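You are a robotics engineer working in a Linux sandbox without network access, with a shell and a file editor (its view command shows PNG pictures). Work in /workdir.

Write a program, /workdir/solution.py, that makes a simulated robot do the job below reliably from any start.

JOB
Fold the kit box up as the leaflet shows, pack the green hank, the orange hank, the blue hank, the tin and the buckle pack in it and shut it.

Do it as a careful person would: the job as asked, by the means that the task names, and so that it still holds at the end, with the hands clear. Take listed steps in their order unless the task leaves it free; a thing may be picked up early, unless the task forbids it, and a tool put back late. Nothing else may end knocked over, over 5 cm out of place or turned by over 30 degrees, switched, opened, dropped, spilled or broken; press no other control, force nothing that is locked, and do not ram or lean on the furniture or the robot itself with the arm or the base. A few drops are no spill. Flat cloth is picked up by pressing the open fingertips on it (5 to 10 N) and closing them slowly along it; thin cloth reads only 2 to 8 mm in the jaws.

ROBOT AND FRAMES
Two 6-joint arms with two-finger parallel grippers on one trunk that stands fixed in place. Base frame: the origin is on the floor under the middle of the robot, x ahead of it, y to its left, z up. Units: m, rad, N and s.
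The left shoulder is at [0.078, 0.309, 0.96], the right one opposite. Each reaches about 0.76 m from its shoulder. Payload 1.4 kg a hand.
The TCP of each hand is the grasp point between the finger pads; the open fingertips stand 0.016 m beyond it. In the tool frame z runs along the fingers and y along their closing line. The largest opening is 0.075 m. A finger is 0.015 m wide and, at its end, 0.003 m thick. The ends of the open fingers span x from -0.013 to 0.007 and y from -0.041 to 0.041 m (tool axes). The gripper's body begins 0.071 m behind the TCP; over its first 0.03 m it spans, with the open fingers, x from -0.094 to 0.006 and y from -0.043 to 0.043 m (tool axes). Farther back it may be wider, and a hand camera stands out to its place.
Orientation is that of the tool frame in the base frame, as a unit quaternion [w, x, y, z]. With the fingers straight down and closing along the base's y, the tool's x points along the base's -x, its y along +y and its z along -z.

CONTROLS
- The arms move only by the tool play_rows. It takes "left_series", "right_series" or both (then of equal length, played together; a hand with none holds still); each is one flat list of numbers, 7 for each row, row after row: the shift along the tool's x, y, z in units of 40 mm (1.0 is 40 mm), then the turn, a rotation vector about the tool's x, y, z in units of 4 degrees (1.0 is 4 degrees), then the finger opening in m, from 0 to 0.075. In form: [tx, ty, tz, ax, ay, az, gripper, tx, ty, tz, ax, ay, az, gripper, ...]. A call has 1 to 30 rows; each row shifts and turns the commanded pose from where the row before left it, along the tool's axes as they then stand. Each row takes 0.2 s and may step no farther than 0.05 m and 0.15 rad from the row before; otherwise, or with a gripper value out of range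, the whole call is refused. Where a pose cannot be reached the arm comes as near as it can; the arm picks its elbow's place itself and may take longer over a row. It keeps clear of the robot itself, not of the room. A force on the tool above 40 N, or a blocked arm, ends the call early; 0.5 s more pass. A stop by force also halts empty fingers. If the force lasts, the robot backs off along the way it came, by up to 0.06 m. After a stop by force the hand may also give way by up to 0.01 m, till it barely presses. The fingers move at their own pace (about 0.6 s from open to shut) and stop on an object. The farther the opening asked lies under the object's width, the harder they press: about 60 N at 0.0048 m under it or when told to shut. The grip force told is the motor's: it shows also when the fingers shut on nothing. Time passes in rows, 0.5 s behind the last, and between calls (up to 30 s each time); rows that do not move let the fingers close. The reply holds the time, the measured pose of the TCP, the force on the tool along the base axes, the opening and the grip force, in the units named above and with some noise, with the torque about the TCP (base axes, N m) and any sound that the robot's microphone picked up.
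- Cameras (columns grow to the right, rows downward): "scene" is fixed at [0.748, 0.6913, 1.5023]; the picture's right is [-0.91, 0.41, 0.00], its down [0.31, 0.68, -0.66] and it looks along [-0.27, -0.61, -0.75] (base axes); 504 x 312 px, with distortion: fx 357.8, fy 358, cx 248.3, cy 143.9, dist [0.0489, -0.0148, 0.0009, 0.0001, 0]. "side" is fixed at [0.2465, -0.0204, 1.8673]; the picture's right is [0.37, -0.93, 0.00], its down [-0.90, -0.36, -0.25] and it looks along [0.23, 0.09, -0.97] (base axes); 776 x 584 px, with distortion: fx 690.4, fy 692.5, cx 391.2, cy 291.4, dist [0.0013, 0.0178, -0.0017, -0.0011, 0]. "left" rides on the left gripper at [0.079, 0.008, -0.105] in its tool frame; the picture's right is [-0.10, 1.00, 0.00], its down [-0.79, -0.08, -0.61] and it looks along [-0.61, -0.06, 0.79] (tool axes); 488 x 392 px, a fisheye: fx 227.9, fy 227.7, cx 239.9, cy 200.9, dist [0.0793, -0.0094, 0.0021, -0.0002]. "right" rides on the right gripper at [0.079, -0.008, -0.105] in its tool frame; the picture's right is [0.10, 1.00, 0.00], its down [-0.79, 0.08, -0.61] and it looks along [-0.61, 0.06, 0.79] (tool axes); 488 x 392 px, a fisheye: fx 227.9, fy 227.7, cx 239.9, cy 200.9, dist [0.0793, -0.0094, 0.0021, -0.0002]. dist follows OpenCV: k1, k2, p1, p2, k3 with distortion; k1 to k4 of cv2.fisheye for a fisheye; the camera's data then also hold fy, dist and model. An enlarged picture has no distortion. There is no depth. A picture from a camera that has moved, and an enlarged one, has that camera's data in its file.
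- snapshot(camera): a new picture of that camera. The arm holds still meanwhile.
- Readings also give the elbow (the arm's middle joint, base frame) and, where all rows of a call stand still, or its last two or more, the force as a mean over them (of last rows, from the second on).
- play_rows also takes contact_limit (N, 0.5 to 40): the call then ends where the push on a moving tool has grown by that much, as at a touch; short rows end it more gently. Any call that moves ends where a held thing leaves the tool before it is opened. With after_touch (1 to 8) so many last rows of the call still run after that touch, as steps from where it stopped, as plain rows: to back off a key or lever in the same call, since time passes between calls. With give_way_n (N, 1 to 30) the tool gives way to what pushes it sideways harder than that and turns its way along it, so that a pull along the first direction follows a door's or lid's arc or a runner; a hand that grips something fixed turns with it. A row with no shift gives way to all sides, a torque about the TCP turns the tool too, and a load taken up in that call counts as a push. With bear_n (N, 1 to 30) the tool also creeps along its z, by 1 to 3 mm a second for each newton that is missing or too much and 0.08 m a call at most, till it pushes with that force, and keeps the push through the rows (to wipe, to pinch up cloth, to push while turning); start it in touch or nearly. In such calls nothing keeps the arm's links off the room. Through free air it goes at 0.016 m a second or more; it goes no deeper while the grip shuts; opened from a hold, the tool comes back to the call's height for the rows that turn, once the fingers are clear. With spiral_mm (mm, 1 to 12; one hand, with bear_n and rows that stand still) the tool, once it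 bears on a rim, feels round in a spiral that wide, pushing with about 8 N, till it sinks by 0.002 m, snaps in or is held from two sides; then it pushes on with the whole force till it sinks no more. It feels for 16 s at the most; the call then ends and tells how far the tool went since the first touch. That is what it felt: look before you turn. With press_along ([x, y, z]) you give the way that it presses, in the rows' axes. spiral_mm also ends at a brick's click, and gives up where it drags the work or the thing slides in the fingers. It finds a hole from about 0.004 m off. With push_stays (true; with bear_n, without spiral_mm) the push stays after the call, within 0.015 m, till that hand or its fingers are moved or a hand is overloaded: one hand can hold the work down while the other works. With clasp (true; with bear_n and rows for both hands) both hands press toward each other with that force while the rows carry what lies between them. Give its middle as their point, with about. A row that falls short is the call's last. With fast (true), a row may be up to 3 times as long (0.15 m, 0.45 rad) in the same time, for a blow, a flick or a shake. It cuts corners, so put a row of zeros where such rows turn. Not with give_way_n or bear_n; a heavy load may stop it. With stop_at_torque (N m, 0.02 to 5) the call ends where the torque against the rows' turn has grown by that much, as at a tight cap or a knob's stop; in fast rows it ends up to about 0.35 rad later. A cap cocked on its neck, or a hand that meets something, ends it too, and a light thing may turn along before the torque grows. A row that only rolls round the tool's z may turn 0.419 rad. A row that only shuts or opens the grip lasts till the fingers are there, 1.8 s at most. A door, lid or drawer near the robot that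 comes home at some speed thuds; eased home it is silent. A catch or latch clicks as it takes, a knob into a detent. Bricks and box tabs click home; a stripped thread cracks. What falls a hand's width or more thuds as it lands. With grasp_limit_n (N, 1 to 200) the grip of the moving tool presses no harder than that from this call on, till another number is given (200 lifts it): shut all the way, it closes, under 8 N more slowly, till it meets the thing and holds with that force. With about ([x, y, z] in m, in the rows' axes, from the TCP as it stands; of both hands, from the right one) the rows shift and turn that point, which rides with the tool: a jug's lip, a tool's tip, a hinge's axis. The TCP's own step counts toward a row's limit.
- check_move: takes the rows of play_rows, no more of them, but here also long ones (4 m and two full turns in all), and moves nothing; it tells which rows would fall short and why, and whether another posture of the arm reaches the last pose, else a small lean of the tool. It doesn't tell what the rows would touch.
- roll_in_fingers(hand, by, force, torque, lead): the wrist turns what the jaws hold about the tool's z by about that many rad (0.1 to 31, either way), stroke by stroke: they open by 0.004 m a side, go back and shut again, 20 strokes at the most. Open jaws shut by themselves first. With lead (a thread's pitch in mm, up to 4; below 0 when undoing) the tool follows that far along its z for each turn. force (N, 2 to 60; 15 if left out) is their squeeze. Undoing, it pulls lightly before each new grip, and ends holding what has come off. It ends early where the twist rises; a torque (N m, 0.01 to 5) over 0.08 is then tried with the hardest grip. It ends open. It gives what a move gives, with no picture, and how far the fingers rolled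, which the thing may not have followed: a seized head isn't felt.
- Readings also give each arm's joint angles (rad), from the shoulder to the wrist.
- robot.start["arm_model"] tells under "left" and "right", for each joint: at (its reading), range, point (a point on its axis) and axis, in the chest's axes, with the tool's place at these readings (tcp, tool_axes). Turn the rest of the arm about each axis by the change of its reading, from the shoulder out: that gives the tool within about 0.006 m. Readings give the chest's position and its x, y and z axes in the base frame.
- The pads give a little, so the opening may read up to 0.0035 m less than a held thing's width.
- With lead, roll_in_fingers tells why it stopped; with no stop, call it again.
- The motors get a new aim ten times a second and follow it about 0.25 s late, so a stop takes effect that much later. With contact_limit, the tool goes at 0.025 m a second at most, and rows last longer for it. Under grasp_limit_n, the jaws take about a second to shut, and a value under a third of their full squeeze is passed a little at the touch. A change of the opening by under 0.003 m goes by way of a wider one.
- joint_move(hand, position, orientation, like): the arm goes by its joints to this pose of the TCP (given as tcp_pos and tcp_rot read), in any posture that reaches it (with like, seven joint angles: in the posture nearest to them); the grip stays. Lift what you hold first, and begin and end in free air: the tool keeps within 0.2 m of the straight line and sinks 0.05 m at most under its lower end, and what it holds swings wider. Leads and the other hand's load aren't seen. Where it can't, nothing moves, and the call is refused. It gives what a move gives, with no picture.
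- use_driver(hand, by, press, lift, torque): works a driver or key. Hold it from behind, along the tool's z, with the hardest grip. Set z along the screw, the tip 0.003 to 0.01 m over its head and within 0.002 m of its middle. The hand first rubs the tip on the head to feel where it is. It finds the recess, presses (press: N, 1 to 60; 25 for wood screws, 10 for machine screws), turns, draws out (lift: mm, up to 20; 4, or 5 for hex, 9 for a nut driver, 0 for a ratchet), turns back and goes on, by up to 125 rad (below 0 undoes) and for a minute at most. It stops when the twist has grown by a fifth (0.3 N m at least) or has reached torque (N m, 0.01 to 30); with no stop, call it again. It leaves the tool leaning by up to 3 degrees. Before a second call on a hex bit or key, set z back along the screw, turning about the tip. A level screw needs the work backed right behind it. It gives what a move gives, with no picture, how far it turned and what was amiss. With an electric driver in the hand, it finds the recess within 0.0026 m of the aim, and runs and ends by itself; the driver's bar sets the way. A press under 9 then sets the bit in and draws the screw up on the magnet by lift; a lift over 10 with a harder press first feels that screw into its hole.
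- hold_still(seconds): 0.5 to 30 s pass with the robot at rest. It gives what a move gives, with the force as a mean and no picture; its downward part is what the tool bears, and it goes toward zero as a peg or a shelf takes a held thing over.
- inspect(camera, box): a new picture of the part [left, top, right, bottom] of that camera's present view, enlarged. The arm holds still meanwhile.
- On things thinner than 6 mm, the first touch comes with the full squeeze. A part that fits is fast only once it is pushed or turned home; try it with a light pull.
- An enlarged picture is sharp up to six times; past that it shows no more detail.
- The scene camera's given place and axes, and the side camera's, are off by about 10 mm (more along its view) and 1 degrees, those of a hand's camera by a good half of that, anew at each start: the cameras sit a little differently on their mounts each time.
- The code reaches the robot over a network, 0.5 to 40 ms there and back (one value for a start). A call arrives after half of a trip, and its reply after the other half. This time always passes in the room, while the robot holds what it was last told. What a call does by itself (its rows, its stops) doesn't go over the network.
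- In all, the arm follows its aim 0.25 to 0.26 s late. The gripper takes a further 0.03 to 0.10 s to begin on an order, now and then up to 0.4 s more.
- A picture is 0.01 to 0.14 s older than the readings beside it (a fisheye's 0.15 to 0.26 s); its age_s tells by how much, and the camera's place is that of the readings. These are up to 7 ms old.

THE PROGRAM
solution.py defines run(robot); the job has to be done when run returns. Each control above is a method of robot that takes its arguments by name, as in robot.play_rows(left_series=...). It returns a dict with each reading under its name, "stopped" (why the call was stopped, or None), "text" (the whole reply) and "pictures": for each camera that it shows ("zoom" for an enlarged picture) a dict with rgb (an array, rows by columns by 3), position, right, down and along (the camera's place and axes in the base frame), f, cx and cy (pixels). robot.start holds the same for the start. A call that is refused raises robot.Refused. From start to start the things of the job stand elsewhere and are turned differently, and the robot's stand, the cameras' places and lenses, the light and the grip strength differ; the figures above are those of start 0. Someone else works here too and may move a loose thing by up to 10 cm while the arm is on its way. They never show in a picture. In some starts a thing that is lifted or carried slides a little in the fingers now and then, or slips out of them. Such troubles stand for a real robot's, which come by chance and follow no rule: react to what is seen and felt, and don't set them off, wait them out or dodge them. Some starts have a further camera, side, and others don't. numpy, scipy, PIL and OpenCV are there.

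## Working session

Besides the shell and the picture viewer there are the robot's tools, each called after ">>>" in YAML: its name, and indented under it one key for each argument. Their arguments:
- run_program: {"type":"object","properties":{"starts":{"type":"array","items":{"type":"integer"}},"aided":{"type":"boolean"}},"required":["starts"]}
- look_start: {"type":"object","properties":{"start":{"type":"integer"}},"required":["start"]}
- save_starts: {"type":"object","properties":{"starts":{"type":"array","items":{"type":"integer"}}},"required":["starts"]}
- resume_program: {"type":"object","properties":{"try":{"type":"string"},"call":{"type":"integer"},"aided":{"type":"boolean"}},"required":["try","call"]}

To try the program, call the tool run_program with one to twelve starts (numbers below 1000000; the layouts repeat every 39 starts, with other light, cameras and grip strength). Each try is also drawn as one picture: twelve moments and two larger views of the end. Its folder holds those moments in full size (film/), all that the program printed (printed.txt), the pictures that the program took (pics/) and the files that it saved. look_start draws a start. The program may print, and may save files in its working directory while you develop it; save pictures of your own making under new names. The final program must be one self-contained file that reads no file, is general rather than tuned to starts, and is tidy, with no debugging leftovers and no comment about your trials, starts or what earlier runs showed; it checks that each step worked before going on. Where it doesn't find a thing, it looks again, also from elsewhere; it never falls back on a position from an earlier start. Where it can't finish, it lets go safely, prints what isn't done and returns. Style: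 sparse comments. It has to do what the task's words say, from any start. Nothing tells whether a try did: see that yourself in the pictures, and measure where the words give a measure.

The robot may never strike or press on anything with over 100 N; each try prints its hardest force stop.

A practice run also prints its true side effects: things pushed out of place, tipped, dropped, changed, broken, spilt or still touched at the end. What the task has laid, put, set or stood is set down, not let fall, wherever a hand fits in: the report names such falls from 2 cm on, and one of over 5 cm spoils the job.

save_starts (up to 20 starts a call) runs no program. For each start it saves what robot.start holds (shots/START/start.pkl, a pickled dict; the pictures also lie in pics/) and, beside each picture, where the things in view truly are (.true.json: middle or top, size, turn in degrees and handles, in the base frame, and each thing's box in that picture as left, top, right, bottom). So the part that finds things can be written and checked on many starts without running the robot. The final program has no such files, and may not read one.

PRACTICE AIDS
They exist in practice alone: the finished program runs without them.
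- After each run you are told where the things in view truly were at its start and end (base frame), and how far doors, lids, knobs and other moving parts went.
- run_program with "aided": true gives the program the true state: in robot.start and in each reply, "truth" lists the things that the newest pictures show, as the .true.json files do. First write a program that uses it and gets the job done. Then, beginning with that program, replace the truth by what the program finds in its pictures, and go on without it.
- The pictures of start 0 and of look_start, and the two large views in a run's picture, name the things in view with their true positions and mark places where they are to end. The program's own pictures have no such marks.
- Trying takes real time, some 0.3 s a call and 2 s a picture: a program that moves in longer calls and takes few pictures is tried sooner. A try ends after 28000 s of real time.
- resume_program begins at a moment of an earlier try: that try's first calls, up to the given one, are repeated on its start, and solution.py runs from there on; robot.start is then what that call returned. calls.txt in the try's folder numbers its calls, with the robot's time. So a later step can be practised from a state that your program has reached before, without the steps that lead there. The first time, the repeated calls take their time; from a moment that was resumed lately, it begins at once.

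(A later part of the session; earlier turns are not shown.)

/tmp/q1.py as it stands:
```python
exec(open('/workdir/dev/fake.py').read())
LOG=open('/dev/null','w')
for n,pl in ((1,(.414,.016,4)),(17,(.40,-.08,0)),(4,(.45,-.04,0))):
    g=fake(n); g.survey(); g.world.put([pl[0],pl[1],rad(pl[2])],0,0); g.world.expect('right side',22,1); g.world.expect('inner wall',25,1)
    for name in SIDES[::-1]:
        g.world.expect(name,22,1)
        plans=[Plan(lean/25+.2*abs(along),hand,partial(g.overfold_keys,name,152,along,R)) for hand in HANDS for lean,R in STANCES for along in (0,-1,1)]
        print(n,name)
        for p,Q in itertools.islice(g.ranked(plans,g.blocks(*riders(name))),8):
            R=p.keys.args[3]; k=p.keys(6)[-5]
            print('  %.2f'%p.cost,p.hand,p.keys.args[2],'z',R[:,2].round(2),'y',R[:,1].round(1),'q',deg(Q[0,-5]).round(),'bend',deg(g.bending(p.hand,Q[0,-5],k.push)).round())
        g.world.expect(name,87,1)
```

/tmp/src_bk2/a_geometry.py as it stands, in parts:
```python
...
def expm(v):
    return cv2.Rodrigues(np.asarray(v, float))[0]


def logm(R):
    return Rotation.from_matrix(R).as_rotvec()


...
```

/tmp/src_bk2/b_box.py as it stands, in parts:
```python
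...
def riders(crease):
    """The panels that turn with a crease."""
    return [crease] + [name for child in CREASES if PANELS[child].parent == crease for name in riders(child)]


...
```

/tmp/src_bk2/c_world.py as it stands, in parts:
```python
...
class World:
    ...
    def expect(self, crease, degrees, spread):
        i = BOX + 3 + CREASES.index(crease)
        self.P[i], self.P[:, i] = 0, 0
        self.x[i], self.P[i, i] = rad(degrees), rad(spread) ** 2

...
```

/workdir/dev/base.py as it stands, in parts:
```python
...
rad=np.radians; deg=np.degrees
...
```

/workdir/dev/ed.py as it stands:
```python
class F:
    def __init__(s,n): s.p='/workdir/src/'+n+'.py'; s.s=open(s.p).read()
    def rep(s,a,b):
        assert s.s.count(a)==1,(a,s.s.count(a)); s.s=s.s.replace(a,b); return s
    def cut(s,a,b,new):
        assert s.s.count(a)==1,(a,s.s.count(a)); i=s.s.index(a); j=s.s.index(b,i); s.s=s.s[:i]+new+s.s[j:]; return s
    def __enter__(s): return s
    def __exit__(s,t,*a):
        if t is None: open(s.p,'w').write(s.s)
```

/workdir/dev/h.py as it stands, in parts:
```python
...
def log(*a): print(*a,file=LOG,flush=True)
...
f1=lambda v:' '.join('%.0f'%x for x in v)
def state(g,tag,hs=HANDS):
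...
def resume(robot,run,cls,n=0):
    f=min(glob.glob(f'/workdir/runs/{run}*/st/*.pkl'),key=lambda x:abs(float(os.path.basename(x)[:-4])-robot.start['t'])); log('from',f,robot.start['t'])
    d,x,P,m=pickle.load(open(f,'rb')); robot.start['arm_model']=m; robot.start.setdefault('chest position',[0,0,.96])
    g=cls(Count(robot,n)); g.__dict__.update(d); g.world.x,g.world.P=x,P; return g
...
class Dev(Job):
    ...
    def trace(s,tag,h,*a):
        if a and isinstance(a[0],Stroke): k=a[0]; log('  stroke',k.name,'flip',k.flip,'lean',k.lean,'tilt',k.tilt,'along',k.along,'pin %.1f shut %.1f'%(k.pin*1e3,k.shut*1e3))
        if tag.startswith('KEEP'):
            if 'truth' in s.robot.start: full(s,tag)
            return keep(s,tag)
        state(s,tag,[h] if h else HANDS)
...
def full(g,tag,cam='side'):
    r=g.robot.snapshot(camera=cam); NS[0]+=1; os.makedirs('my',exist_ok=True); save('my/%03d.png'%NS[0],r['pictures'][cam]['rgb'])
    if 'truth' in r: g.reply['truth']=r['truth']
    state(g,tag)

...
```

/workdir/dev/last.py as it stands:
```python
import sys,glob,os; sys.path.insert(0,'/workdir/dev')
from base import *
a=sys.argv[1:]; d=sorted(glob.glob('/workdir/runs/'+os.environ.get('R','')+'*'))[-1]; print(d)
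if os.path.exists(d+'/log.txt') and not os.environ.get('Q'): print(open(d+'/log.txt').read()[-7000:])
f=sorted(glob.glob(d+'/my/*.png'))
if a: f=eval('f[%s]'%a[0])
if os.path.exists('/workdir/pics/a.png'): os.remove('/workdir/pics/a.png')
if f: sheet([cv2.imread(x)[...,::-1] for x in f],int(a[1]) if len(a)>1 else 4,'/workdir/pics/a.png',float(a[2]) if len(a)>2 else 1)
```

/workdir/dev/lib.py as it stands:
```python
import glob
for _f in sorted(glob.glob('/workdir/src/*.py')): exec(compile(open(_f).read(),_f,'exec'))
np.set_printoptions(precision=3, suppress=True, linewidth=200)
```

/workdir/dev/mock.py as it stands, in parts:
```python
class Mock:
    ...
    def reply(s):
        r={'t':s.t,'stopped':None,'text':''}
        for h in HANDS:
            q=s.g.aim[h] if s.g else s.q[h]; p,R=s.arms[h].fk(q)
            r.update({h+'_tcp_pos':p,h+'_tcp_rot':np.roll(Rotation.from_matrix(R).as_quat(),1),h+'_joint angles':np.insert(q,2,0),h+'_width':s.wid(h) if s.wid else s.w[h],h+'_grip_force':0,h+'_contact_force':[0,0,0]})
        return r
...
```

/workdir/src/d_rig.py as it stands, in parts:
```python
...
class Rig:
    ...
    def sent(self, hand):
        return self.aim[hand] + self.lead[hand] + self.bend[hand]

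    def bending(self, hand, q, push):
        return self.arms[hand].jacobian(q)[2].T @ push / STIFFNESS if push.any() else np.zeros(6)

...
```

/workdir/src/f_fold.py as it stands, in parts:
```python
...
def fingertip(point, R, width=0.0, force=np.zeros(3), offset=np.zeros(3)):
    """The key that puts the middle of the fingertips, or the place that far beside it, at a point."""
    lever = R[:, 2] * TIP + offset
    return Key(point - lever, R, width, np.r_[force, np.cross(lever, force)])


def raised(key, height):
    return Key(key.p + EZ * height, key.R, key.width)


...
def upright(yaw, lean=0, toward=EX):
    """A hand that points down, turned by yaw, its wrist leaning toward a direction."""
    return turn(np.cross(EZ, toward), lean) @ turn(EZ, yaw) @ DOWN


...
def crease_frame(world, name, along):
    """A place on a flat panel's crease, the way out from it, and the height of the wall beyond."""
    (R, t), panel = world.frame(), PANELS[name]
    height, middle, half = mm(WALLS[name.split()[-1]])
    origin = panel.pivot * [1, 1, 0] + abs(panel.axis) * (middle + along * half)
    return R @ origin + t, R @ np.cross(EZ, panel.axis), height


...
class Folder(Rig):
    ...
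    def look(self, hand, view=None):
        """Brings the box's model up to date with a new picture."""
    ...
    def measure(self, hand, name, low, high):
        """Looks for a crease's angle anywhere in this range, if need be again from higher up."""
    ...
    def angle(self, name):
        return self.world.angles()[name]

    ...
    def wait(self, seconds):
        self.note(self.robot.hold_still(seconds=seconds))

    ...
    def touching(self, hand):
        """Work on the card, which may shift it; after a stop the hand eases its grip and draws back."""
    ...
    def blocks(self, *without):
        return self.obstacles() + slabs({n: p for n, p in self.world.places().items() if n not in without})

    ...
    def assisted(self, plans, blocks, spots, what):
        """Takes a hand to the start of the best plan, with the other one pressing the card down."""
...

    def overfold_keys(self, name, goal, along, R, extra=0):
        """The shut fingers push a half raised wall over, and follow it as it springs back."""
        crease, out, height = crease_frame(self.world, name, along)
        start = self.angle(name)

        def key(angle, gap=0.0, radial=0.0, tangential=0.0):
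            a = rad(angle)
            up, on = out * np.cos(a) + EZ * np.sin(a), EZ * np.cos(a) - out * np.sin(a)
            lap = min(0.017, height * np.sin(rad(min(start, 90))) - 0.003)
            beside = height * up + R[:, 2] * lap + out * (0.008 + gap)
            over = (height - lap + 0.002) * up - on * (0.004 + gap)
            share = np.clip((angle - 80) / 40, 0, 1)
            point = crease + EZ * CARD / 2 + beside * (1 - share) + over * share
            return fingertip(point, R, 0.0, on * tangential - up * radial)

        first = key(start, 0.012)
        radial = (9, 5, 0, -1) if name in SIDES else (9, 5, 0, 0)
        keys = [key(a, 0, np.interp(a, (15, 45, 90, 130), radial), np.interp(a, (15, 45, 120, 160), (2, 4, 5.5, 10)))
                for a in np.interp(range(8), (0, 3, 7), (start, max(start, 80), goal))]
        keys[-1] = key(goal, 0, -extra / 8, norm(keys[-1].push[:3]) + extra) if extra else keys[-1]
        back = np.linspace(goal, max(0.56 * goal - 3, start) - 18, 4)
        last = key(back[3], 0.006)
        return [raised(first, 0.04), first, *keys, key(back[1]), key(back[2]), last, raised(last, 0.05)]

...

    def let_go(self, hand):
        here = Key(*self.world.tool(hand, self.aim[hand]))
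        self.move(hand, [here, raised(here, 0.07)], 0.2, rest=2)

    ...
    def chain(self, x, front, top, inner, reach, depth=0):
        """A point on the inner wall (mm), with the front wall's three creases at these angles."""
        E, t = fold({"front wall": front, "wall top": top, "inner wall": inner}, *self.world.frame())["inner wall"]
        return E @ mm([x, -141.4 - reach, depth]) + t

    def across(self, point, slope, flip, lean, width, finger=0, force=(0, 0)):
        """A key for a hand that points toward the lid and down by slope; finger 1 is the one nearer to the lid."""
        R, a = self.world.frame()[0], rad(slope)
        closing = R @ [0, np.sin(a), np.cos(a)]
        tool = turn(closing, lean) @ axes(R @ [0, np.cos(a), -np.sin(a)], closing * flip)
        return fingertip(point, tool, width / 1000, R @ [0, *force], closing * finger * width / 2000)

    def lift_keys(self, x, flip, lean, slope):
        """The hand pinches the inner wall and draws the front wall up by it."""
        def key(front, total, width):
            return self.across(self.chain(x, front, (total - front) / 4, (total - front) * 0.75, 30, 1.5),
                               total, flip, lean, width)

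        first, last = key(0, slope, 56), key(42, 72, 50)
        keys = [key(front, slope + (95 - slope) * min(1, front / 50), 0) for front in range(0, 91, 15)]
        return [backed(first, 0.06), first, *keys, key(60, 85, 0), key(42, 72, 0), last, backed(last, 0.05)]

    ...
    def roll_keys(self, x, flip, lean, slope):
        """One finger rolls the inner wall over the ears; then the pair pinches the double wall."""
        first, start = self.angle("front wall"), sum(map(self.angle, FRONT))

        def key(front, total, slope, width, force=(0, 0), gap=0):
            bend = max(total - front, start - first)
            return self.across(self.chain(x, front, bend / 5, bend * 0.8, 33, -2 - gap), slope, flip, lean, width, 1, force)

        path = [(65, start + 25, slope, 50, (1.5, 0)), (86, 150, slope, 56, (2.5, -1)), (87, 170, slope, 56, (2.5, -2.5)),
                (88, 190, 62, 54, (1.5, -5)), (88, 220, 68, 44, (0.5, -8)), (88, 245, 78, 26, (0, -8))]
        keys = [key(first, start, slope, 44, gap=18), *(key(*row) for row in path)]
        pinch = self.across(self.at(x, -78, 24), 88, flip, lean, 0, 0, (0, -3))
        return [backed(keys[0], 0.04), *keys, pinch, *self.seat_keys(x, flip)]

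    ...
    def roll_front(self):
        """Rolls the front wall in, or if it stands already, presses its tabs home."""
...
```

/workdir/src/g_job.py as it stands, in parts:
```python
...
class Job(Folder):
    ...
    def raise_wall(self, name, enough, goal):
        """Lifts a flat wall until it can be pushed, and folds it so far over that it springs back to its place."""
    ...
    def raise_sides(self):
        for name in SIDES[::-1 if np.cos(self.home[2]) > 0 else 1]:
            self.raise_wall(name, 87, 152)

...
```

```bash
cd /workdir; cat > /tmp/e2.py <<'EOF'
exec(open('/workdir/dev/ed.py').read())
with F('f_fold') as f:
    f.cut('''        """One finger rolls the inner wall over the ears''','''        pinch = self.across(''','''        """One finger rolls the inner wall over the ears while the other keeps the front wall upright."""
        first, start = self.angle("front wall"), sum(map(self.angle, FRONT))

        def key(front, total, slope, span, force=(0, 0), gap=0):
            bend = max(total - front, start - first)
            point = self.chain(x, front, bend / 5, bend * 0.8, 33, -2 - gap)
            return self.across(point, slope, flip, lean, span / np.sin(rad(slope)), 1, force)

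        path = [(65, start + 25, slope, 41, (2.5, 0)), (88, 145, slope, 41, (4, -1)), (90, 168, slope, 37, (6, -2)),
                (90, 190, 62, 38, (8, -4)), (90, 220, 68, 33, (8, -7)), (90, 245, 78, 23, (6, -8))]
        keys = [key(first, start, slope, 36, gap=18), *(key(*row) for row in path)]
''')
    f.rep('''        def key(front, total, width):
            return self.across(self.chain(x, front, (total - front) / 4, (total - front) * 0.75, 30, 1.5),
                               total, flip, lean, width)

        first, last = key(0, slope, 56), key(42, 72, 50)
        keys = [key(front, slope + (95 - slope) * min(1, front / 50), 0) for front in range(0, 91, 15)]
''','''        def key(front, total, width, force=0):
            return self.across(self.chain(x, front, (total - front) / 4, (total - front) * 0.75, 30, 1.5),
                               total, flip, lean, width, 0, force * np.array([np.sin(rad(front)), np.cos(rad(front))]))

        first, last = key(0, slope, 56), key(42, 72, 50)
        keys = [key(front, slope + (95 - slope) * min(1, front / 50), 0, min(3, front / 10)) for front in range(0, 91, 15)]
''')
    f.cut('''    def overfold_keys(self''','''    def let_go(self''','''    def overfold_keys(self, name, goal, along, R, straighten, extra=0):
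        """The shut fingers push a half raised wall over, and follow it as it springs back."""
        crease, out, height = crease_frame(self.world, name, along)
        start, righting = self.angle(name), straighten * np.cross(EZ, R[:, 2])

        def key(angle, gap=0.0, radial=0.0, tangential=0.0):
            a, tool = rad(angle), expm(righting * np.clip((angle - 70) / 60, 0, 1)) @ R
            up, on = out * np.cos(a) + EZ * np.sin(a), EZ * np.cos(a) - out * np.sin(a)
            lap = min(0.017, height * np.sin(rad(min(start, 90))) - 0.003)
            beside = height * up + tool[:, 2] * lap + out * (0.008 + gap)
            over = (height - lap + 0.002) * up - on * (0.004 + gap)
            share = np.clip((angle - 80) / 40, 0, 1)
            point = crease + EZ * CARD / 2 + beside * (1 - share) + over * share
            return fingertip(point, tool, 0.0, on * tangential - up * radial)

        first = key(start, 0.012)
        keys = [key(a, 0, np.interp(a, (15, 45, 90, 130, 160), (9, 5, 0, 0, 1)) + extra / 5,
                    np.interp(a, (15, 45, 120, 160), (2, 4, 5.5, 10)) + extra)
                for a in np.interp(range(8), (0, 3, 7), (start, max(start, 80), goal))]
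        back = np.linspace(goal, max(0.56 * goal - 3, start) - 18, 4)
        last = key(back[3], 0.006)
        return [raised(first, 0.04), first, *keys, key(back[1]), key(back[2]), last, raised(last, 0.05)]

    def wall_angle(self, hand, name):
        """A wall's angle, as told by the fingertips that press on it; 0 if they are off it."""
        crease, out, height = crease_frame(self.world, name, 0)
        tip = self.tip(hand) - crease - EZ * CARD / 2
        return deg(np.arctan2(tip[2], tip @ out)) * (np.hypot(tip[2], tip @ out) < height + 0.005)

    def overfold(self, name, goal, hold, firmly=False):
        """Gives the angle that was felt; firmly, the push grows until the goal is felt."""
        s, start, out = np.sign(PANELS[name].pivot[0]), self.angle(name), crease_frame(self.world, name, 0)[1]
        spots = [(-20 * s, 45), (-20 * s, -45), (-55 * s, 0), (0, 115)] if name in SIDES else \\
            [(-20 * s, 160), (-55 * s, 200), (-20 * s, 250), (40, 160), (-40, 160)]
        plans = [Plan(lean / 25 + 0.2 * abs(along) + (1 - straighten) * 4, hand,
                      partial(self.overfold_keys, name, goal, along, R, straighten * (R[:, 2] @ out > -0.2)))
                 for hand in HANDS for lean, R in STANCES for along in (0, -1, 1) for straighten in (1, 0.5)]
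        plan = self.assisted(plans, self.blocks(*riders(name)), spots, f"the {name}")
        hand, keys, felt = plan.hand, plan.keys(), 0
        log("overfold", name, goal, hand, round(plan.cost, 2), plan.keys.args[2], plan.keys.args[3][:, 2], plan.keys.args[4])
        with self.touching(hand):
            self.move(hand, keys[1:-4], 0.08, rest=1 if firmly else hold)
            if firmly:
                for extra in range(2, 14, 2):
                    self.trace("push %.0f" % self.wall_angle(hand, name), hand)
                    harder = plan.keys(extra)[-5]
                    if not 0 < self.wall_angle(hand, name) < goal - 3 or self.strains(hand, harder):
                        break
                    self.move(hand, [harder], rest=1)
                self.wait(hold / 5)
            felt = self.wall_angle(hand, name)
            self.trace("over %.0f" % felt, None)
            self.move(hand, keys[-4:], 0.1, rest=2)
        self.world.expect(name, max(0.58 * (felt or goal) - 3, start), 15)
        for ear in riders(name)[1:] if firmly else ():
            self.world.expect(ear, -22, 15)
        self.look(hand)
        if not felt:
            self.measure(hand, name, 0, 115)
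        self.trace("after", hand)
        return felt

    def strains(self, hand, key):
        """Whether the push of this key would bend the wrist more than the robot allows."""
        q = self.aim[hand]
        return abs(q + self.bending(hand, q, key.push) - self.q[hand])[3:].max() > rad(17)

''')
with F('g_job') as f:
    f.rep("self.raise_wall(name, 87, 152)","self.raise_wall(name, 86, 157)")
EOF
python3 /tmp/e2.py; sed -i 's/(g.overfold_keys,name,152,along,R)/(g.overfold_keys,name,157,along,R,1)/' /tmp/q1.py; python3 /tmp/q1.py | awk 'NR%9<4'
cat > solution.py <<'EOF'
exec(open('/workdir/dev/h.py').read())
class D(Dev):
    def move(s,hand,keys,*a,**k):
        if k.get('grasp_limit_n')==200:
            for key in keys: Dev.move(s,hand,[key],*a,**{**k,'rest':0}); full(s,'step') if 0 else (s.robot.n, state(s,'step',[hand]))
        else: Dev.move(s,hand,keys,*a,**k)
def run(robot):
    g=resume(robot,'085_start17',D,207); g.roll_front(); full(g,'end')
EOF
```

```text
1 right side
  1.05 left 1 z [ 0.26 -0.   -0.97] y [ 0.8 -0.5  0.2] q [ 34.  56.  69.  55.  90. -86.] bend [ 1.  5.  3.  5. -7.  1.]
  1.15 left 1 z [ 0.26 -0.   -0.97] y [-0.8  0.5 -0.2] q [23. 57. 67. 56. 90. 83.] bend [ 1.  5.  3.  5.  2. -1.]
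  1.63 right -1 z [ 0.5  -0.   -0.87] y [-0.8 -0.5 -0.4] q [ 37.  63.  55.  61.  91. -83.] bend [ 1.  6.  3.  5. -6.  1.]
1 left side
  0.15 left 0 z [ 0.  0. -1.] y [ 1. -0.  0.] q [ 49.  48.  84.  48.  90. -41.] bend [-1.  4.  1. -7.  1. -1.]
  0.15 right 0 z [ 0.  0. -1.] y [-1.  0.  0.] q [ 51.  52.  77.  51.  90. -39.] bend [-1.  4.  1. -7.  1. -1.]
  0.72 left 0 z [-0.26  0.   -0.97] y [ 0.8  0.5 -0.2] q [ 47.  50.  80.  50.  90. -13.] bend [-1.  4.  1. -8.  3. -1.]
17 right side
  0.84 right 0 z [ 0.26 -0.   -0.97] y [-0.8 -0.5 -0.2] q [ 34.  54.  74.  53.  90. -86.] bend [ 1.  5.  3.  5. -6.  1.]
  0.95 right 0 z [ 0.26 -0.   -0.97] y [0.8 0.5 0.2] q [23. 54. 73. 53. 90. 83.] bend [ 1.  5.  3.  5.  2. -1.]
  1.13 right -1 z [ 0.26 -0.   -0.97] y [0.8 0.5 0.2] q [16. 50. 80. 49. 90. 76.] bend [ 0.  5.  3.  5.  2. -1.]
17 left side
  0.70 right 0 z [-0.26  0.   -0.97] y [-0.8  0.5  0.2] q [ 41.  39. 100.  41.  90. -19.] bend [-1.  3.  1. -8.  2. -1.]
  0.71 right 0 z [-0.26  0.   -0.97] y [-1.   0.   0.3] q [ 44.  37. 104.  39.  90. -46.] bend [-1.  3.  1. -7.  0. -1.]
  0.94 left 1 z [-0.26  0.   -0.97] y [ 1.  -0.  -0.3] q [ 54.  52.  76.  52.  90. -36.] bend [-1.  4.  1. -7.  1. -1.]
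4 right side
  1.66 right -1 z [ 0.5  -0.   -0.87] y [-0.8 -0.5 -0.4] q [ 29.  61.  59.  59.  91. -91.] bend [ 1.  6.  4.  6. -6.  1.]
  1.74 right -1 z [ 0.5  -0.   -0.87] y [0.8 0.5 0.4] q [19. 64. 53. 61. 90. 79.] bend [ 1.  6.  4.  6.  2. -1.]
  0.11 right 0 z [ 0.  0. -1.] y [-0.9  0.5  0. ] q [ 41.  52.  77.  51.  90. -19.] bend [-1.  4.  1. -8.  2. -1.]
  0.12 right 0 z [ 0.  0. -1.] y [-1.  0.  0.] q [ 43.  49.  82.  49.  90. -47.] bend [-1.  4.  1. -7.  0. -1.]
  0.14 left 0 z [ 0.  0. -1.] y [0.9 0.5 0. ] q [ 48.  67.  47.  66.  90. -12.] bend [-1.  4.  2. -8.  2. -1.]
  0.15 left 0 z [ 0.  0. -1.] y [ 1. -0.  0.] q [ 50.  64.  54.  62.  90. -40.] bend [-1.  4.  2. -7.  1. -1.]
```

>>> resume_program:
  try: "085_start17"
  call: 207
  aided: true

```text
start 17: the program ran to its end; ended at 408 s after 16 calls; force stops 0; side effects: kit is still touched; kit inner is still touched; picture: runs/086_start17/film.png
truly, at the start (base frame, m): kit box middle [0.358, -0.15, 0.741], turned 8.0 degrees; green hank middle [0.253, -0.466, 0.75], turned -125.0 degrees; kit box inside top [0.358, -0.148, 0.743], turned 8.0 degrees; orange hank middle [0.479, -0.39, 0.75], turned -123.0 degrees; blue hank middle [0.31, 0.288, 0.75], turned 178.0 degrees; tin middle [0.399, -0.418, 0.749], turned 11.0 degrees; buckle pack middle [0.261, 0.403, 0.749], turned 30.0 degrees; cord end fuser plug middle [0.23, 0.553, 0.83], turned 180.0 degrees; kit box left front ear middle [0.247, -0.275, 0.741], turned to -0.0 degrees (shut 90.0, open 0.0); kit box front wall middle [0.374, -0.257, 0.741], turned to -0.0 degrees (shut 90.0, open 0.0); kit box wall top middle [0.378, -0.287, 0.741], turned to -0.0 degrees (shut 90.0, open 0.0); kit box inner wall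 middle [0.383, -0.316, 0.741], turned to -0.0 degrees (shut 90.0, open 0.0); kit box left side middle [0.231, -0.169, 0.741], turned to 0.0 degrees (shut 90.0, open 0.0); kit box lid flap middle [0.313, 0.157, 0.741], turned to 0.0 degrees (shut 90.0, open 0.0); kit box right front ear middle [0.501, -0.238, 0.741], turned to -0.0 degrees (shut 90.0, open 0.0); kit box left back ear middle [0.216, -0.062, 0.741], turned to 0.0 degrees (shut 90.0, open 0.0)
truly, at the end (base frame, m): kit box middle [0.43, -0.066, 0.741], turned 5.0 degrees; green hank middle [0.253, -0.466, 0.75], turned -125.0 degrees; kit box inside top [0.43, -0.064, 0.743], turned 5.0 degrees; orange hank middle [0.479, -0.39, 0.75], turned -123.0 degrees; blue hank middle [0.31, 0.288, 0.75], turned 178.0 degrees; tin middle [0.399, -0.418, 0.749], turned 11.0 degrees; buckle pack middle [0.261, 0.403, 0.749], turned 30.0 degrees; kit box left back ear middle [0.349, 0.005, 0.77], turned to 92.1 degrees (shut 90.0, open 0.0); kit box inner wall middle [0.439, -0.173, 0.795], turned to 75.3 degrees (shut 90.0, open 0.0); kit box left front ear middle [0.362, -0.146, 0.77], turned to 96.8 degrees (shut 90.0, open 0.0); kit box left side middle [0.327, -0.075, 0.768], turned to 86.3 degrees (shut 90.0, open 0.0); kit box back wall middle [0.42, 0.042, 0.741], turned to 0.1 degrees (shut 90.0, open 0.0); kit box wall top middle [0.44, -0.191, 0.776], turned to 29.4 degrees (shut 90.0, open 0.0); kit box front wall middle [0.438, -0.169, 0.757], turned to 35.6 degrees (shut 90.0, open 0.0); kit box right back ear middle [0.496, 0.015, 0.769], turned to 97.1 degrees (shut 90.0, open 0.0); kit box right front ear middle [0.509, -0.134, 0.769], turned to 96.1 degrees (shut 90.0, open 0.0)
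truly, parts that move: kit box left front ear turns from 90 (shut) to 0 (open) degrees: -0 at the start, -28.5 to 172 on the way, 96.8 at the end; kit box front wall turns from 90 (shut) to 0 (open) degrees: -0 at the start, -1.4 to 91.4 on the way, 35.6 at the end; kit box wall top turns from 90 (shut) to 0 (open) degrees: -0 at the start, -0 to 47.3 on the way, 29.4 at the end; kit box inner wall turns from 90 (shut) to 0 (open) degrees: -0 at the start, -0 to 75.3 on the way, 75.3 at the end; kit box left side turns from 90 (shut) to 0 (open) degrees: 0 at the start, 0 to 148.5 on the way, 86.3 at the end; kit box lid flap turns from 90 (shut) to 0 (open) degrees: 0 at the start, 0 to 0 on the way, 0 at the end; kit box right front ear turns from 90 (shut) to 0 (open) degrees: -0 at the start, -59.9 to 172 on the way, 96.1 at the end; kit box left back ear turns from 90 (shut) to 0 (open) degrees: 0 at the start, -28.9 to 172.1 on the way, 92.1 at the end
```

```bash
cd /workdir; python3 dev/cl.py 086_start17
```

```text
/workdir/runs/086_start17
from /workdir/runs/085_start17/st/380.2.pkl 380.6
 look 1 left 0.64 {F=32 T=6 I=35 Ls=68 Lfe=97 Lbe=100 Rs=89 Rfe=96 Rbe=99} [420 -66 5]
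 look 2 right 0.53 {Rbe=101} [421 -63 5]
roll right (-55, 1, 0, 55) 1.72
392 step R tip -56 -178 46 miss 1 -1 2 F 3 -1 1 w 44.0 g 0 {Lbe=92 I=39 Ls=86 T=4 F=34 Lfe=97 Rbe=97 Rs=89} @43,-0.066,5,0
394 step R tip -57 -115 75 miss 2 -5 -1 F 7 -3 -1 w 49.9 g 0 {I=60 T=9 F=54 Rfe=96} @43,-0.066,5,0
395 step R tip -56 -75 76 miss 1 -3 -8 F 4 -5 4 w 49.9 g 0 {T=11 F=73} @43,-0.066,5,0
397 step R tip -56 -57 76 miss 1 -9 -18 F -1 -7 11 w 44.7 g 0 {I=58 Lfe=100 T=14 F=91 Rfe=102} @43,-0.066,5,0
398 step R tip -56 -54 73 miss 1 -11 -24 F -3 -10 16 w 42.6 g 0 {I=61 Lfe=110 T=20 Rfe=115} @43,-0.066,5,0
399 step R tip -55 -55 68 miss 0 -12 -32 F -3 -10 23 w 35.9 g 0 {I=67 T=25 Rfe=117} @43,-0.066,5,0
399 roll R tip -55 -55 68 miss 0 -12 -32 F -3 -10 23 w 35.9 g 0 {} @43,-0.066,5,0
401 harder R tip -56 -52 66 miss 1 -16 -30 F -2 -15 26 w 35.8 g 0 {Lfe=113 T=46 I=54} @43,-0.066,5,0
403 pinch R tip -56 -72 57 miss 1 -6 -33 F -3 -2 21 w 0.0 g 43 {Rfe=112} @43,-0.066,5,0
decide [np.float64(0.44), np.float64(0.69)]
 look 3 right 0.71 {F=37 T=24 I=70 Ls=86} [421 -65 5]
407 rolled R tip -51 -76 76 miss -4 -0 -4 F -6 -0 2 w 20.1 g 0 {I=75 Lfe=97 T=29 F=36 Rfe=96} @43,-0.066,5,0
407 end L tip -50 46 -2 miss 5 -2 5 F 1 1 20 w 0.1 g 0 R tip -51 -76 76 miss -4 -0 -4 F -6 -0 2 w 20.1 g 0 {} @43,-0.066,5,0
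```

```bash
cd /workdir; cat > /tmp/e3.py <<'EOF'
exec(open('/workdir/dev/ed.py').read())
with F('f_fold') as f:
    f.cut('''        first, start = self.angle("front wall"), sum(map(self.angle, FRONT))
''','''        pinch = self.across(''','''        first, bent = self.angle("front wall"), self.angle("wall top") + self.angle("inner wall")

        def key(front, bend, slope, span, force=(0, 0), gap=0):
            point = self.chain(x, front, bend / 5, bend * 0.8, 33, -2 - gap)
            return self.across(point, slope, flip, lean, span / np.sin(rad(slope)), 1, force)

        path = [(60, min(bent + 20, 85), slope, 44, (3, 0)), (82, np.clip(bent + 30, 68, 90), slope, 46, (3, -3)),
                (87, 88, slope, 46, (3.5, -5.5)), (90, 94, 60, 37, (8, -6)), (90, 130, 68, 33, (8, -7)),
                (90, 155, 78, 23, (6, -8))]
        keys = [key(first, bent, slope, 36, gap=18), *(key(*row) for row in path)]
''')
EOF
python3 /tmp/e3.py; Q=1 python3 dev/last.py ':' 2 1
```

```text
/workdir/runs/086_start17
```

View /workdir/pics/a.png

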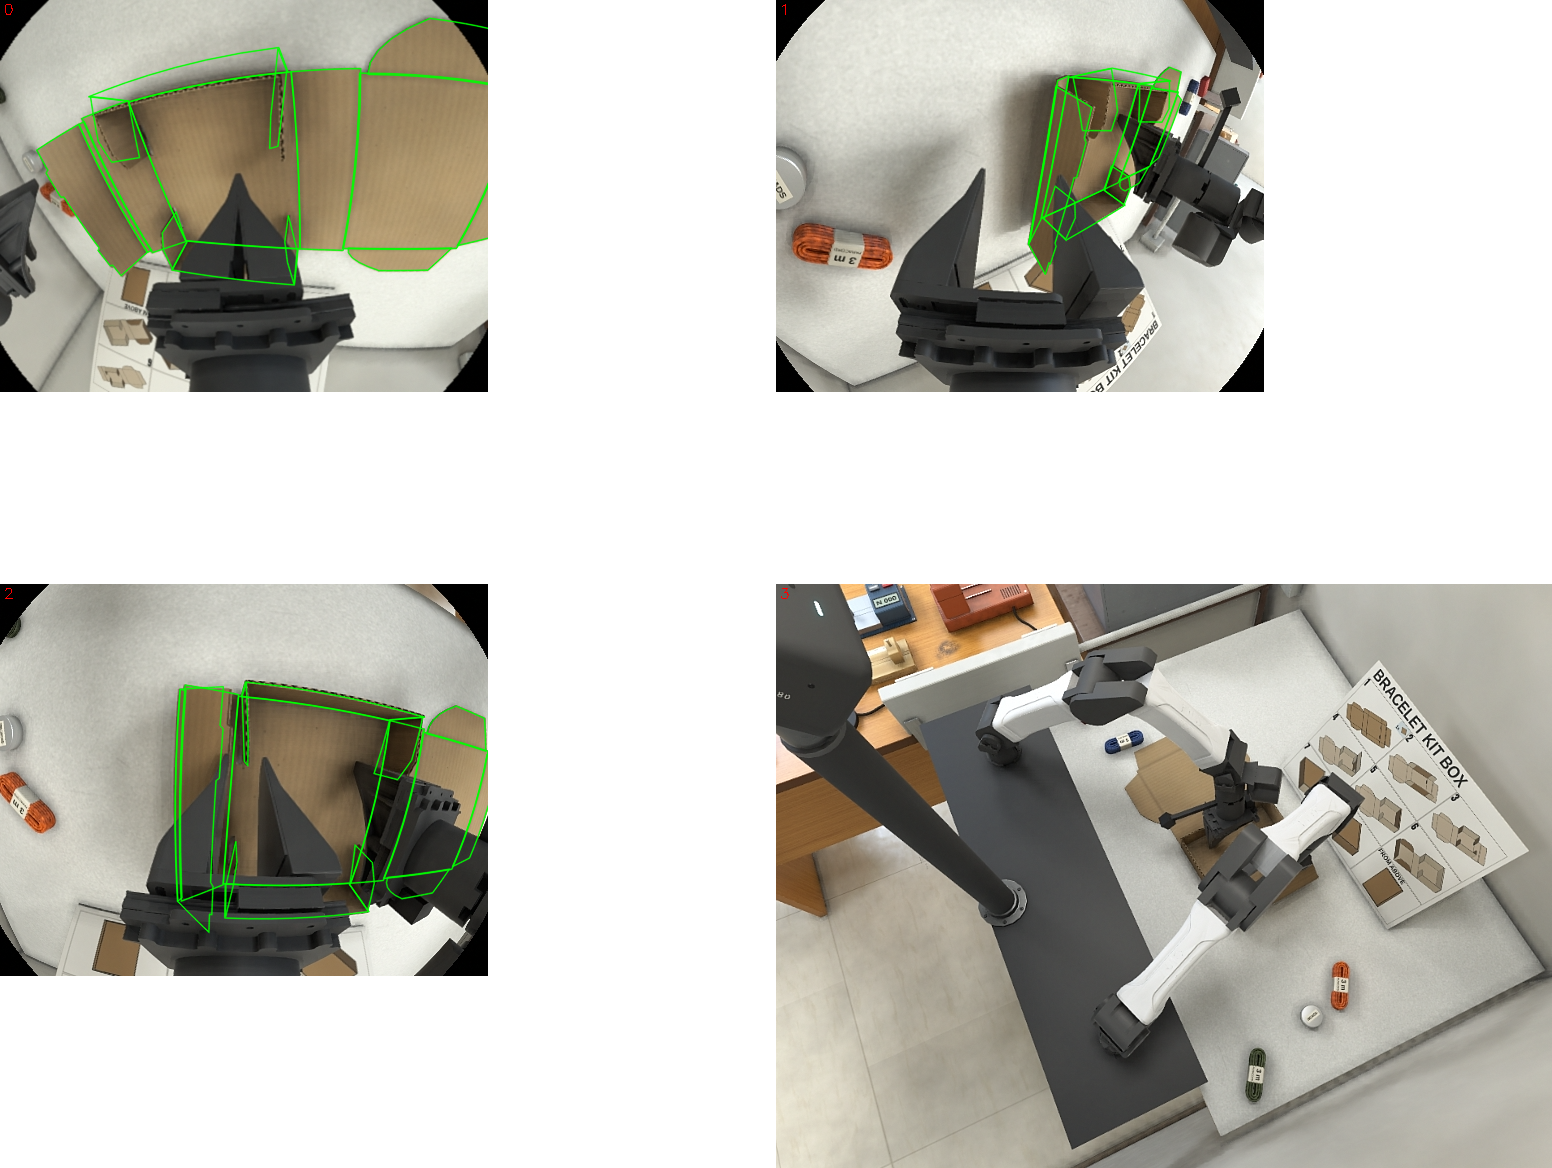

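>>> resume_program:
  try: "085_start17"
  call: 207
  aided: true

```text
start 17: the program ran to its end; ended at 407 s after 17 calls; force stops 0; side effects: none; picture: runs/087_start17/film.png
truly, at the start (base frame, m): kit box middle [0.358, -0.15, 0.741], turned 8.0 degrees; green hank middle [0.253, -0.466, 0.75], turned -125.0 degrees; kit box inside top [0.358, -0.148, 0.743], turned 8.0 degrees; orange hank middle [0.479, -0.39, 0.75], turned -123.0 degrees; blue hank middle [0.31, 0.288, 0.75], turned 178.0 degrees; tin middle [0.399, -0.418, 0.749], turned 11.0 degrees; buckle pack middle [0.261, 0.403, 0.749], turned 30.0 degrees; cord end fuser plug middle [0.23, 0.553, 0.83], turned 180.0 degrees; kit box left front ear middle [0.247, -0.275, 0.741], turned to -0.0 degrees (shut 90.0, open 0.0); kit box front wall middle [0.374, -0.257, 0.741], turned to -0.0 degrees (shut 90.0, open 0.0); kit box wall top middle [0.378, -0.287, 0.741], turned to -0.0 degrees (shut 90.0, open 0.0); kit box inner wall middle [0.383, -0.316, 0.741], turned to -0.0 degrees (shut 90.0, open 0.0); kit box left side middle [0.231, -0.169, 0.741], turned to 0.0 degrees (shut 90.0, open 0.0); kit box lid flap middle [0.313, 0.157, 0.741], turned to 0.0 degrees (shut 90.0, open 0.0); kit box right front ear middle [0.501, -0.238, 0.741], turned to -0.0 degrees (shut 90.0, open 0.0); kit box left back ear middle [0.216, -0.062, 0.741], turned to 0.0 degrees (shut 90.0, open 0.0)
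truly, at the end (base frame, m): kit box middle [0.43, -0.048, 0.741], turned 3.0 degrees; green hank middle [0.253, -0.466, 0.75], turned -125.0 degrees; kit box inside top [0.43, -0.047, 0.743], turned 3.0 degrees; orange hank middle [0.479, -0.39, 0.75], turned -123.0 degrees; blue hank middle [0.309, 0.292, 0.75], turned -177.0 degrees; tin middle [0.399, -0.418, 0.749], turned 11.0 degrees; buckle pack middle [0.261, 0.403, 0.749], turned 30.0 degrees; kit box left back ear middle [0.352, 0.024, 0.769], turned to 92.4 degrees (shut 90.0, open 0.0); kit box left side middle [0.328, -0.055, 0.768], turned to 88.2 degrees (shut 90.0, open 0.0); kit box inner wall middle [0.437, -0.166, 0.808], turned to 54.4 degrees (shut 90.0, open 0.0); kit box wall top middle [0.437, -0.171, 0.781], turned to 7.3 degrees (shut 90.0, open 0.0); kit box back wall middle [0.423, 0.06, 0.742], turned to 0.0 degrees (shut 90.0, open 0.0); kit box left front ear middle [0.362, -0.13, 0.769], turned to 91.3 degrees (shut 90.0, open 0.0); kit box right back ear middle [0.498, 0.031, 0.769], turned to 96.9 degrees (shut 90.0, open 0.0); kit box front wall middle [0.436, -0.149, 0.76], turned to 43.4 degrees (shut 90.0, open 0.0); kit box right side middle [0.531, -0.042, 0.768], turned to 89.0 degrees (shut 90.0, open 0.0)
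truly, parts that move: kit box left front ear turns from 90 (shut) to 0 (open) degrees: -0 at the start, -0 to 97 on the way, 91.3 at the end; kit box front wall turns from 90 (shut) to 0 (open) degrees: -0 at the start, -0 to 90.7 on the way, 43.4 at the end; kit box wall top turns from 90 (shut) to 0 (open) degrees: -0 at the start, -0 to 15.7 on the way, 7.3 at the end; kit box inner wall turns from 90 (shut) to 0 (open) degrees: -0 at the start, -0 to 103.1 on the way, 54.4 at the end; kit box left side turns from 90 (shut) to 0 (open) degrees: 0 at the start, 0 to 88.4 on the way, 88.2 at the end; kit box lid flap turns from 90 (shut) to 0 (open) degrees: 0 at the start, 0 to 0 on the way, 0 at the end; kit box right front ear turns from 90 (shut) to 0 (open) degrees: -0 at the start, -0 to 96 on the way, 94.7 at the end; kit box left back ear turns from 90 (shut) to 0 (open) degrees: 0 at the start, 0 to 96.4 on the way, 92.4 at the end
```

```bash
cd /workdir; python3 dev/cl.py 087_start17; python3 dev/cl.py 085_start17 335 395 | grep -E "look|gauge|overf|after"; grep -n "def past_fingers" -A14 src/c_x_scene.py
```

```text
/workdir/runs/087_start17
from /workdir/runs/085_start17/st/380.2.pkl 380.6
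 look 1 left 0.64 {F=32 T=6 I=35 Ls=68 Lfe=97 Lbe=100 Rs=89 Rfe=96 Rbe=99} [420 -66 5]
 look 2 right 0.66 {Rbe=101} [420 -63 5]
roll right (-55, 1, 0, 55) 1.72
392 step R tip -56 -177 46 miss 1 -1 2 F 2 -1 1 w 44.0 g 0 {Lbe=92 I=39 Ls=86 T=4 F=34 Lfe=97 Rbe=97 Rs=89} @43,-0.066,5,0
394 step R tip -56 -110 70 miss 1 -7 -1 F 1 -1 -0 w 53.9 g 0 {I=62 T=10 F=58 Rfe=96} @43,-0.066,5,0
395 step R tip -56 -79 61 miss 1 -3 1 F 2 -2 1 w 55.9 g 0 {I=78 T=13 F=67} @43,-0.066,5,0
396 step R tip -56 -71 43 miss 1 -2 9 F 1 -2 3 w 55.8 g 0 {I=94 T=15 F=70} @43,-0.066,5,0
397 step R tip -56 -62 42 miss 1 -2 9 F 2 -5 0 w 43.7 g 3 {T=13 I=92 F=91 Ls=88} @43,-0.066,5,0
WHY ['stopped in row 2 (right hand): the held thing left the tool; the commanded pose is now the measured one']
stopped stopped in row 2 (right hand): the held thing left the tool; the commanded pose is now the measured one
398 stop L tip -48 41 4 miss 0 -0 -0 F 2 -1 2 w 0.1 g 0 R tip -56 -68 40 miss 0 0 -0 F 1 -1 0 w 39.2 g 1 stopped in row 2 (right hand): the held thing left the tool; the commanded pose is now the measured one {Lfe=93 T=16 I=103 F=
decide [np.float64(0.85), np.float64(0.8)]
 look 3 right 0.90 {F=89 T=89 I=89 Ls=88 Lfe=89 Rfe=89 Rbe=103} [420 -46 4]
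406 rolled R tip -51 -219 84 miss 1 -0 1 F -3 1 0 w 59.3 g 0 {I=54 T=7 Lfe=91 F=43} @43,-0.048,3,0
406 end L tip -50 32 90 miss 1 -2 2 F -0 -0 -2 w 20.0 g 0 R tip -51 -219 84 miss 1 -0 1 F -3 1 0 w 59.3 g 0 {} @43,-0.048,3,0
gauge right back ear 96 25
 look 69 left 1.00 {Rs=89 Rbe=97} [416 -65 3]
 look 72 right 0.61 {} [416 -65 3]
overfold left side 100 right 0.34 -1
 look 73 right 0.99 {Ls=68} [423 -64 5]
358 after R tip -151 -49 81 miss 1 -1 -0 F -1 -1 -2 w 0.3 g 4 {Ls=88} @43,-0.066,5,0
 look 74 left 0.61 {Rbe=99} [422 -65 5]
 look 76 right 0.49 {F=42 T=5 I=22} [421 -65 5]
 look 78 left 0.64 {F=32 I=34} [420 -66 5]
 look 79 right 0.52 {T=7 Rbe=101} [420 -63 5]
36:def past_fingers(camera, image):
37-    """The pixels that the camera's own hand leaves free."""
38-    spheres = hand_spheres(camera.get("opening", OPEN))
39-    spheres = spheres[spheres[:, 0] < 0]
40-    near = uncovered(placed(camera, camera["mount"], camera["axes"]), spheres[:, :3], spheres[:, 3] * 1.7 + 0.002) == 0
41-    dark = (image.mean(2) < 0.62) & (np.ptp(image, axis=2) < 0.1) & ~hues(image)["green hank"]
42-    return 1 - cv2.dilate((near & dark).astype(np.uint8), np.ones((9, 9), np.uint8))
43-
44-
45-class Chart:
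46-    """Hand pictures redrawn from above on a level plane; rows run along x."""
47-
48-    def __init__(self, cameras, bounds, cell, height, blocks=()):
49-        self.low, self.cell = np.array(bounds[0]), cell
50-        self.x, self.y = (np.arange(low, high, cell) for low, high in zip(*bounds))
```

```bash
cd /workdir; cat > solution.py <<'EOF'
exec(open('/workdir/dev/h.py').read())
class D(Dev):
    def note(s,reply):
        super().note(reply)
        if hasattr(s,'lead'):
            out=[]
            for h in HANDS:
                W=np.r_[reply[h+'_contact_force'],reply[h+'_torque']]; est=s.q[h]-s.bending(h,s.q[h],W)
                a,A=s.arms[h].fk(est); b,B=s.arms[h].fk(s.sent(h)); c,C=s.arms[h].fk(s.q[h])
                out+=[h[0],'gap',f1((b-c)*1e3),'err',f1((a-b)*1e3),'deg',f1(deg(logm(A@B.T)))]
            log('%.1f'%reply['t'],*out,reply['stopped'])
def run(robot):
    g=resume(robot,'085_start17',D,207); g.roll_front(); full(g,'end')
EOF
python3 - <<'EOF'
exec(open('/workdir/dev/ed.py').read())
with F('f_fold') as f:
    f.rep('''        path = [(60, min(bent + 20, 85), slope, 44, (3, 0)), (82, np.clip(bent + 30, 68, 90), slope, 46, (3, -3)),
                (87, 88, slope, 46, (3.5, -5.5)), (90, 94, 60, 37, (8, -6)), (90, 130, 68, 33, (8, -7)),
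                (90, 155, 78, 23, (6, -8))]''','''        path = [(60, min(bent + 20, 85), slope, 44, (2, 0)), (82, np.clip(bent + 30, 68, 90), slope, 46, (3, -2)),
                (87, 88, slope, 46, (3.5, -3.5)), (90, 94, 60, 37, (8, -4)), (90, 130, 68, 33, (8, -6)),
                (90, 155, 78, 23, (6, -8))]''')
EOF
```

```text
(no output)
```

>>> resume_program:
  try: "085_start17"
  call: 207
  aided: true

```text
start 17: the program ran to its end; ended at 415 s after 15 calls; force stops 0; side effects: none; picture: runs/088_start17/film.png
truly, at the start (base frame, m): kit box middle [0.358, -0.15, 0.741], turned 8.0 degrees; green hank middle [0.253, -0.466, 0.75], turned -125.0 degrees; kit box inside top [0.358, -0.148, 0.743], turned 8.0 degrees; orange hank middle [0.479, -0.39, 0.75], turned -123.0 degrees; blue hank middle [0.31, 0.288, 0.75], turned 178.0 degrees; tin middle [0.399, -0.418, 0.749], turned 11.0 degrees; buckle pack middle [0.261, 0.403, 0.749], turned 30.0 degrees; cord end fuser plug middle [0.23, 0.553, 0.83], turned 180.0 degrees; kit box left front ear middle [0.247, -0.275, 0.741], turned to -0.0 degrees (shut 90.0, open 0.0); kit box front wall middle [0.374, -0.257, 0.741], turned to -0.0 degrees (shut 90.0, open 0.0); kit box wall top middle [0.378, -0.287, 0.741], turned to -0.0 degrees (shut 90.0, open 0.0); kit box inner wall middle [0.383, -0.316, 0.741], turned to -0.0 degrees (shut 90.0, open 0.0); kit box left side middle [0.231, -0.169, 0.741], turned to 0.0 degrees (shut 90.0, open 0.0); kit box lid flap middle [0.313, 0.157, 0.741], turned to 0.0 degrees (shut 90.0, open 0.0); kit box right front ear middle [0.501, -0.238, 0.741], turned to -0.0 degrees (shut 90.0, open 0.0); kit box left back ear middle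 [0.216, -0.062, 0.741], turned to 0.0 degrees (shut 90.0, open 0.0)
truly, at the end (base frame, m): kit box middle [0.429, -0.064, 0.742], turned 7.0 degrees; green hank middle [0.253, -0.466, 0.75], turned -125.0 degrees; kit box inside top [0.429, -0.062, 0.743], turned 7.0 degrees; orange hank middle [0.479, -0.39, 0.75], turned -123.0 degrees; blue hank middle [0.31, 0.288, 0.75], turned 178.0 degrees; tin middle [0.399, -0.418, 0.749], turned 11.0 degrees; buckle pack middle [0.261, 0.403, 0.749], turned 30.0 degrees; kit box left back ear middle [0.347, 0.007, 0.769], turned to 86.2 degrees (shut 90.0, open 0.0); kit box left side middle [0.328, -0.076, 0.768], turned to 87.7 degrees (shut 90.0, open 0.0); kit box wall top middle [0.443, -0.178, 0.786], turned to 35.8 degrees (shut 90.0, open 0.0); kit box back wall middle [0.416, 0.044, 0.741], turned to -0.0 degrees (shut 90.0, open 0.0); kit box inner wall middle [0.44, -0.154, 0.8], turned to 70.4 degrees (shut 90.0, open 0.0); kit box right back ear middle [0.493, 0.019, 0.768], turned to 96.8 degrees (shut 90.0, open 0.0); kit box left front ear middle [0.366, -0.151, 0.769], turned to 88.0 degrees (shut 90.0, open 0.0); kit box front wall middle [0.441, -0.162, 0.762], turned to 51.1 degrees (shut 90.0, open 0.0); kit box right side middle [0.53, -0.052, 0.768], turned to 89.7 degrees (shut 90.0, open 0.0)
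truly, parts that move: kit box left front ear turns from 90 (shut) to 0 (open) degrees: -0 at the start, -0 to 100.2 on the way, 88 at the end; kit box front wall turns from 90 (shut) to 0 (open) degrees: -0 at the start, -0 to 90.9 on the way, 51.1 at the end; kit box wall top turns from 90 (shut) to 0 (open) degrees: -0 at the start, -0 to 70 on the way, 35.8 at the end; kit box inner wall turns from 90 (shut) to 0 (open) degrees: -0 at the start, -0 to 126.5 on the way, 70.4 at the end; kit box left side turns from 90 (shut) to 0 (open) degrees: 0 at the start, 0 to 88.4 on the way, 87.7 at the end; kit box lid flap turns from 90 (shut) to 0 (open) degrees: 0 at the start, 0 to 0 on the way, 0 at the end; kit box right front ear turns from 90 (shut) to 0 (open) degrees: -0 at the start, -0 to 102.5 on the way, 89.6 at the end; kit box left back ear turns from 90 (shut) to 0 (open) degrees: 0 at the start, 0 to 96.4 on the way, 86.2 at the end
```

```bash
cd /workdir; python3 dev/cl.py 088_start17
```

```text
/workdir/runs/088_start17
from /workdir/runs/085_start17/st/380.2.pkl 380.6
383.1 l gap 1 -1 7 err 3 -1 0 deg -0 -0 0 r gap 3 -1 8 err -5 -2 -5 deg -1 1 0 None
387.5 l gap -3 1 -9 err 22 -15 11 deg -3 -5 1 r gap -4 2 -5 err -2 -3 3 deg -1 0 1 None
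 look 1 left 0.63 {F=32 T=6 I=36 Ls=68 Lfe=97 Lbe=100 Rs=89 Rfe=96 Rbe=99} [420 -66 5]
390.6 l gap -29 49 -60 err -14 9 0 deg 2 3 -1 r gap -4 2 -5 err 8 -4 -1 deg -1 -2 1 None
 look 2 right 0.58 {Rbe=101} [420 -63 5]
roll right (-55, 1, 0, 55) 1.72
395.0 l gap -29 49 -60 err -19 11 -1 deg 3 4 -1 r gap -4 22 -12 err 24 5 7 deg 2 -6 0 None
395 roll R tip -55 -64 41 miss -0 -3 -5 F -3 -8 10 w 35.7 g 3 {Lfe=100 Lbe=92 T=17 I=97 F=91 Ls=86 Rbe=97 Rfe=102} @429,-0.066,5,0
397.4 l gap -29 49 -60 err -20 6 0 deg 2 4 -1 r gap -3 -2 -17 err 16 8 3 deg 2 -3 -0 None
397 pinch R tip -55 -77 33 miss 0 -1 -9 F -2 -1 9 w 10.4 g 36 {Lfe=90 T=45 I=126 Ls=88 Rfe=90} @429,-0.066,5,0
401.7 l gap -29 49 -60 err -16 8 0 deg 2 3 -1 r gap -31 -11 -63 err 20 11 -6 deg 3 -5 -1 None
402 press R tip -60 -78 24 miss 5 -0 -6 F -2 -2 25 w 10.3 g 5 {I=116 T=61} @429,-0.066,5,0
405.2 l gap -30 51 -65 err 34 -58 67 deg -15 -5 0 r gap -34 -10 -67 err 15 10 63 deg 2 -2 -0 stopped in row 15 (right hand): the arm was blocked; the commanded pose is now the measured one
WHY ['stops so far: 1', 'stopped in row 15 (right hand): the arm was blocked; the commanded pose is now the measured one']
stopped stopped in row 15 (right hand): the arm was blocked; the commanded pose is now the measured one
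405 stop L tip -49 41 3 miss 0 -0 0 F -0 2 0 w 0.1 g 0 R tip -58 -79 28 miss 0 -0 -0 F 2 -1 4 w 9.3 g 11 stops so far: 1 stopped in row 15 (right hand): the arm was blocked; the commanded pose is now the measured one {I=110 T=70} 
409.9 l gap -1 -1 0 err 9 -3 -0 deg -0 -2 0 r gap 4 -0 14 err -31 6 -9 deg 1 9 -0 None
410.7 l gap -1 -1 0 err -0 -1 -4 deg 1 -1 -0 r gap 4 -0 7 err 2 1 2 deg 1 -0 -1 None
413.2 l gap 5 -3 13 err -15 11 -12 deg 4 3 -1 r gap 4 -0 7 err -9 4 -1 deg 1 3 -1 None
413.9 l gap 3 -1 9 err 1 -8 -6 deg -1 -1 -0 r gap 4 -0 7 err -12 5 1 deg 1 4 -0 None
decide [np.float64(0.85), np.float64(0.71)]
 look 3 right 0.87 {F=89 T=89 I=89 Ls=89 Lfe=89 Rfe=89} [421 -61 7]
414 rolled R tip -65 -201 82 miss 3 0 4 F 1 -0 -3 w 29.1 g 0 stops so far: 1 {Lbe=86 T=36 I=70 Lfe=88 F=51 Rs=90} @429,-0.064,7,0
414 end L tip -46 49 92 miss -1 -1 0 F -0 2 0 w 20.2 g 0 R tip -65 -201 82 miss 3 0 4 F 1 -0 -3 w 29.1 g 0 stops so far: 1 {} @429,-0.064,7,0
```

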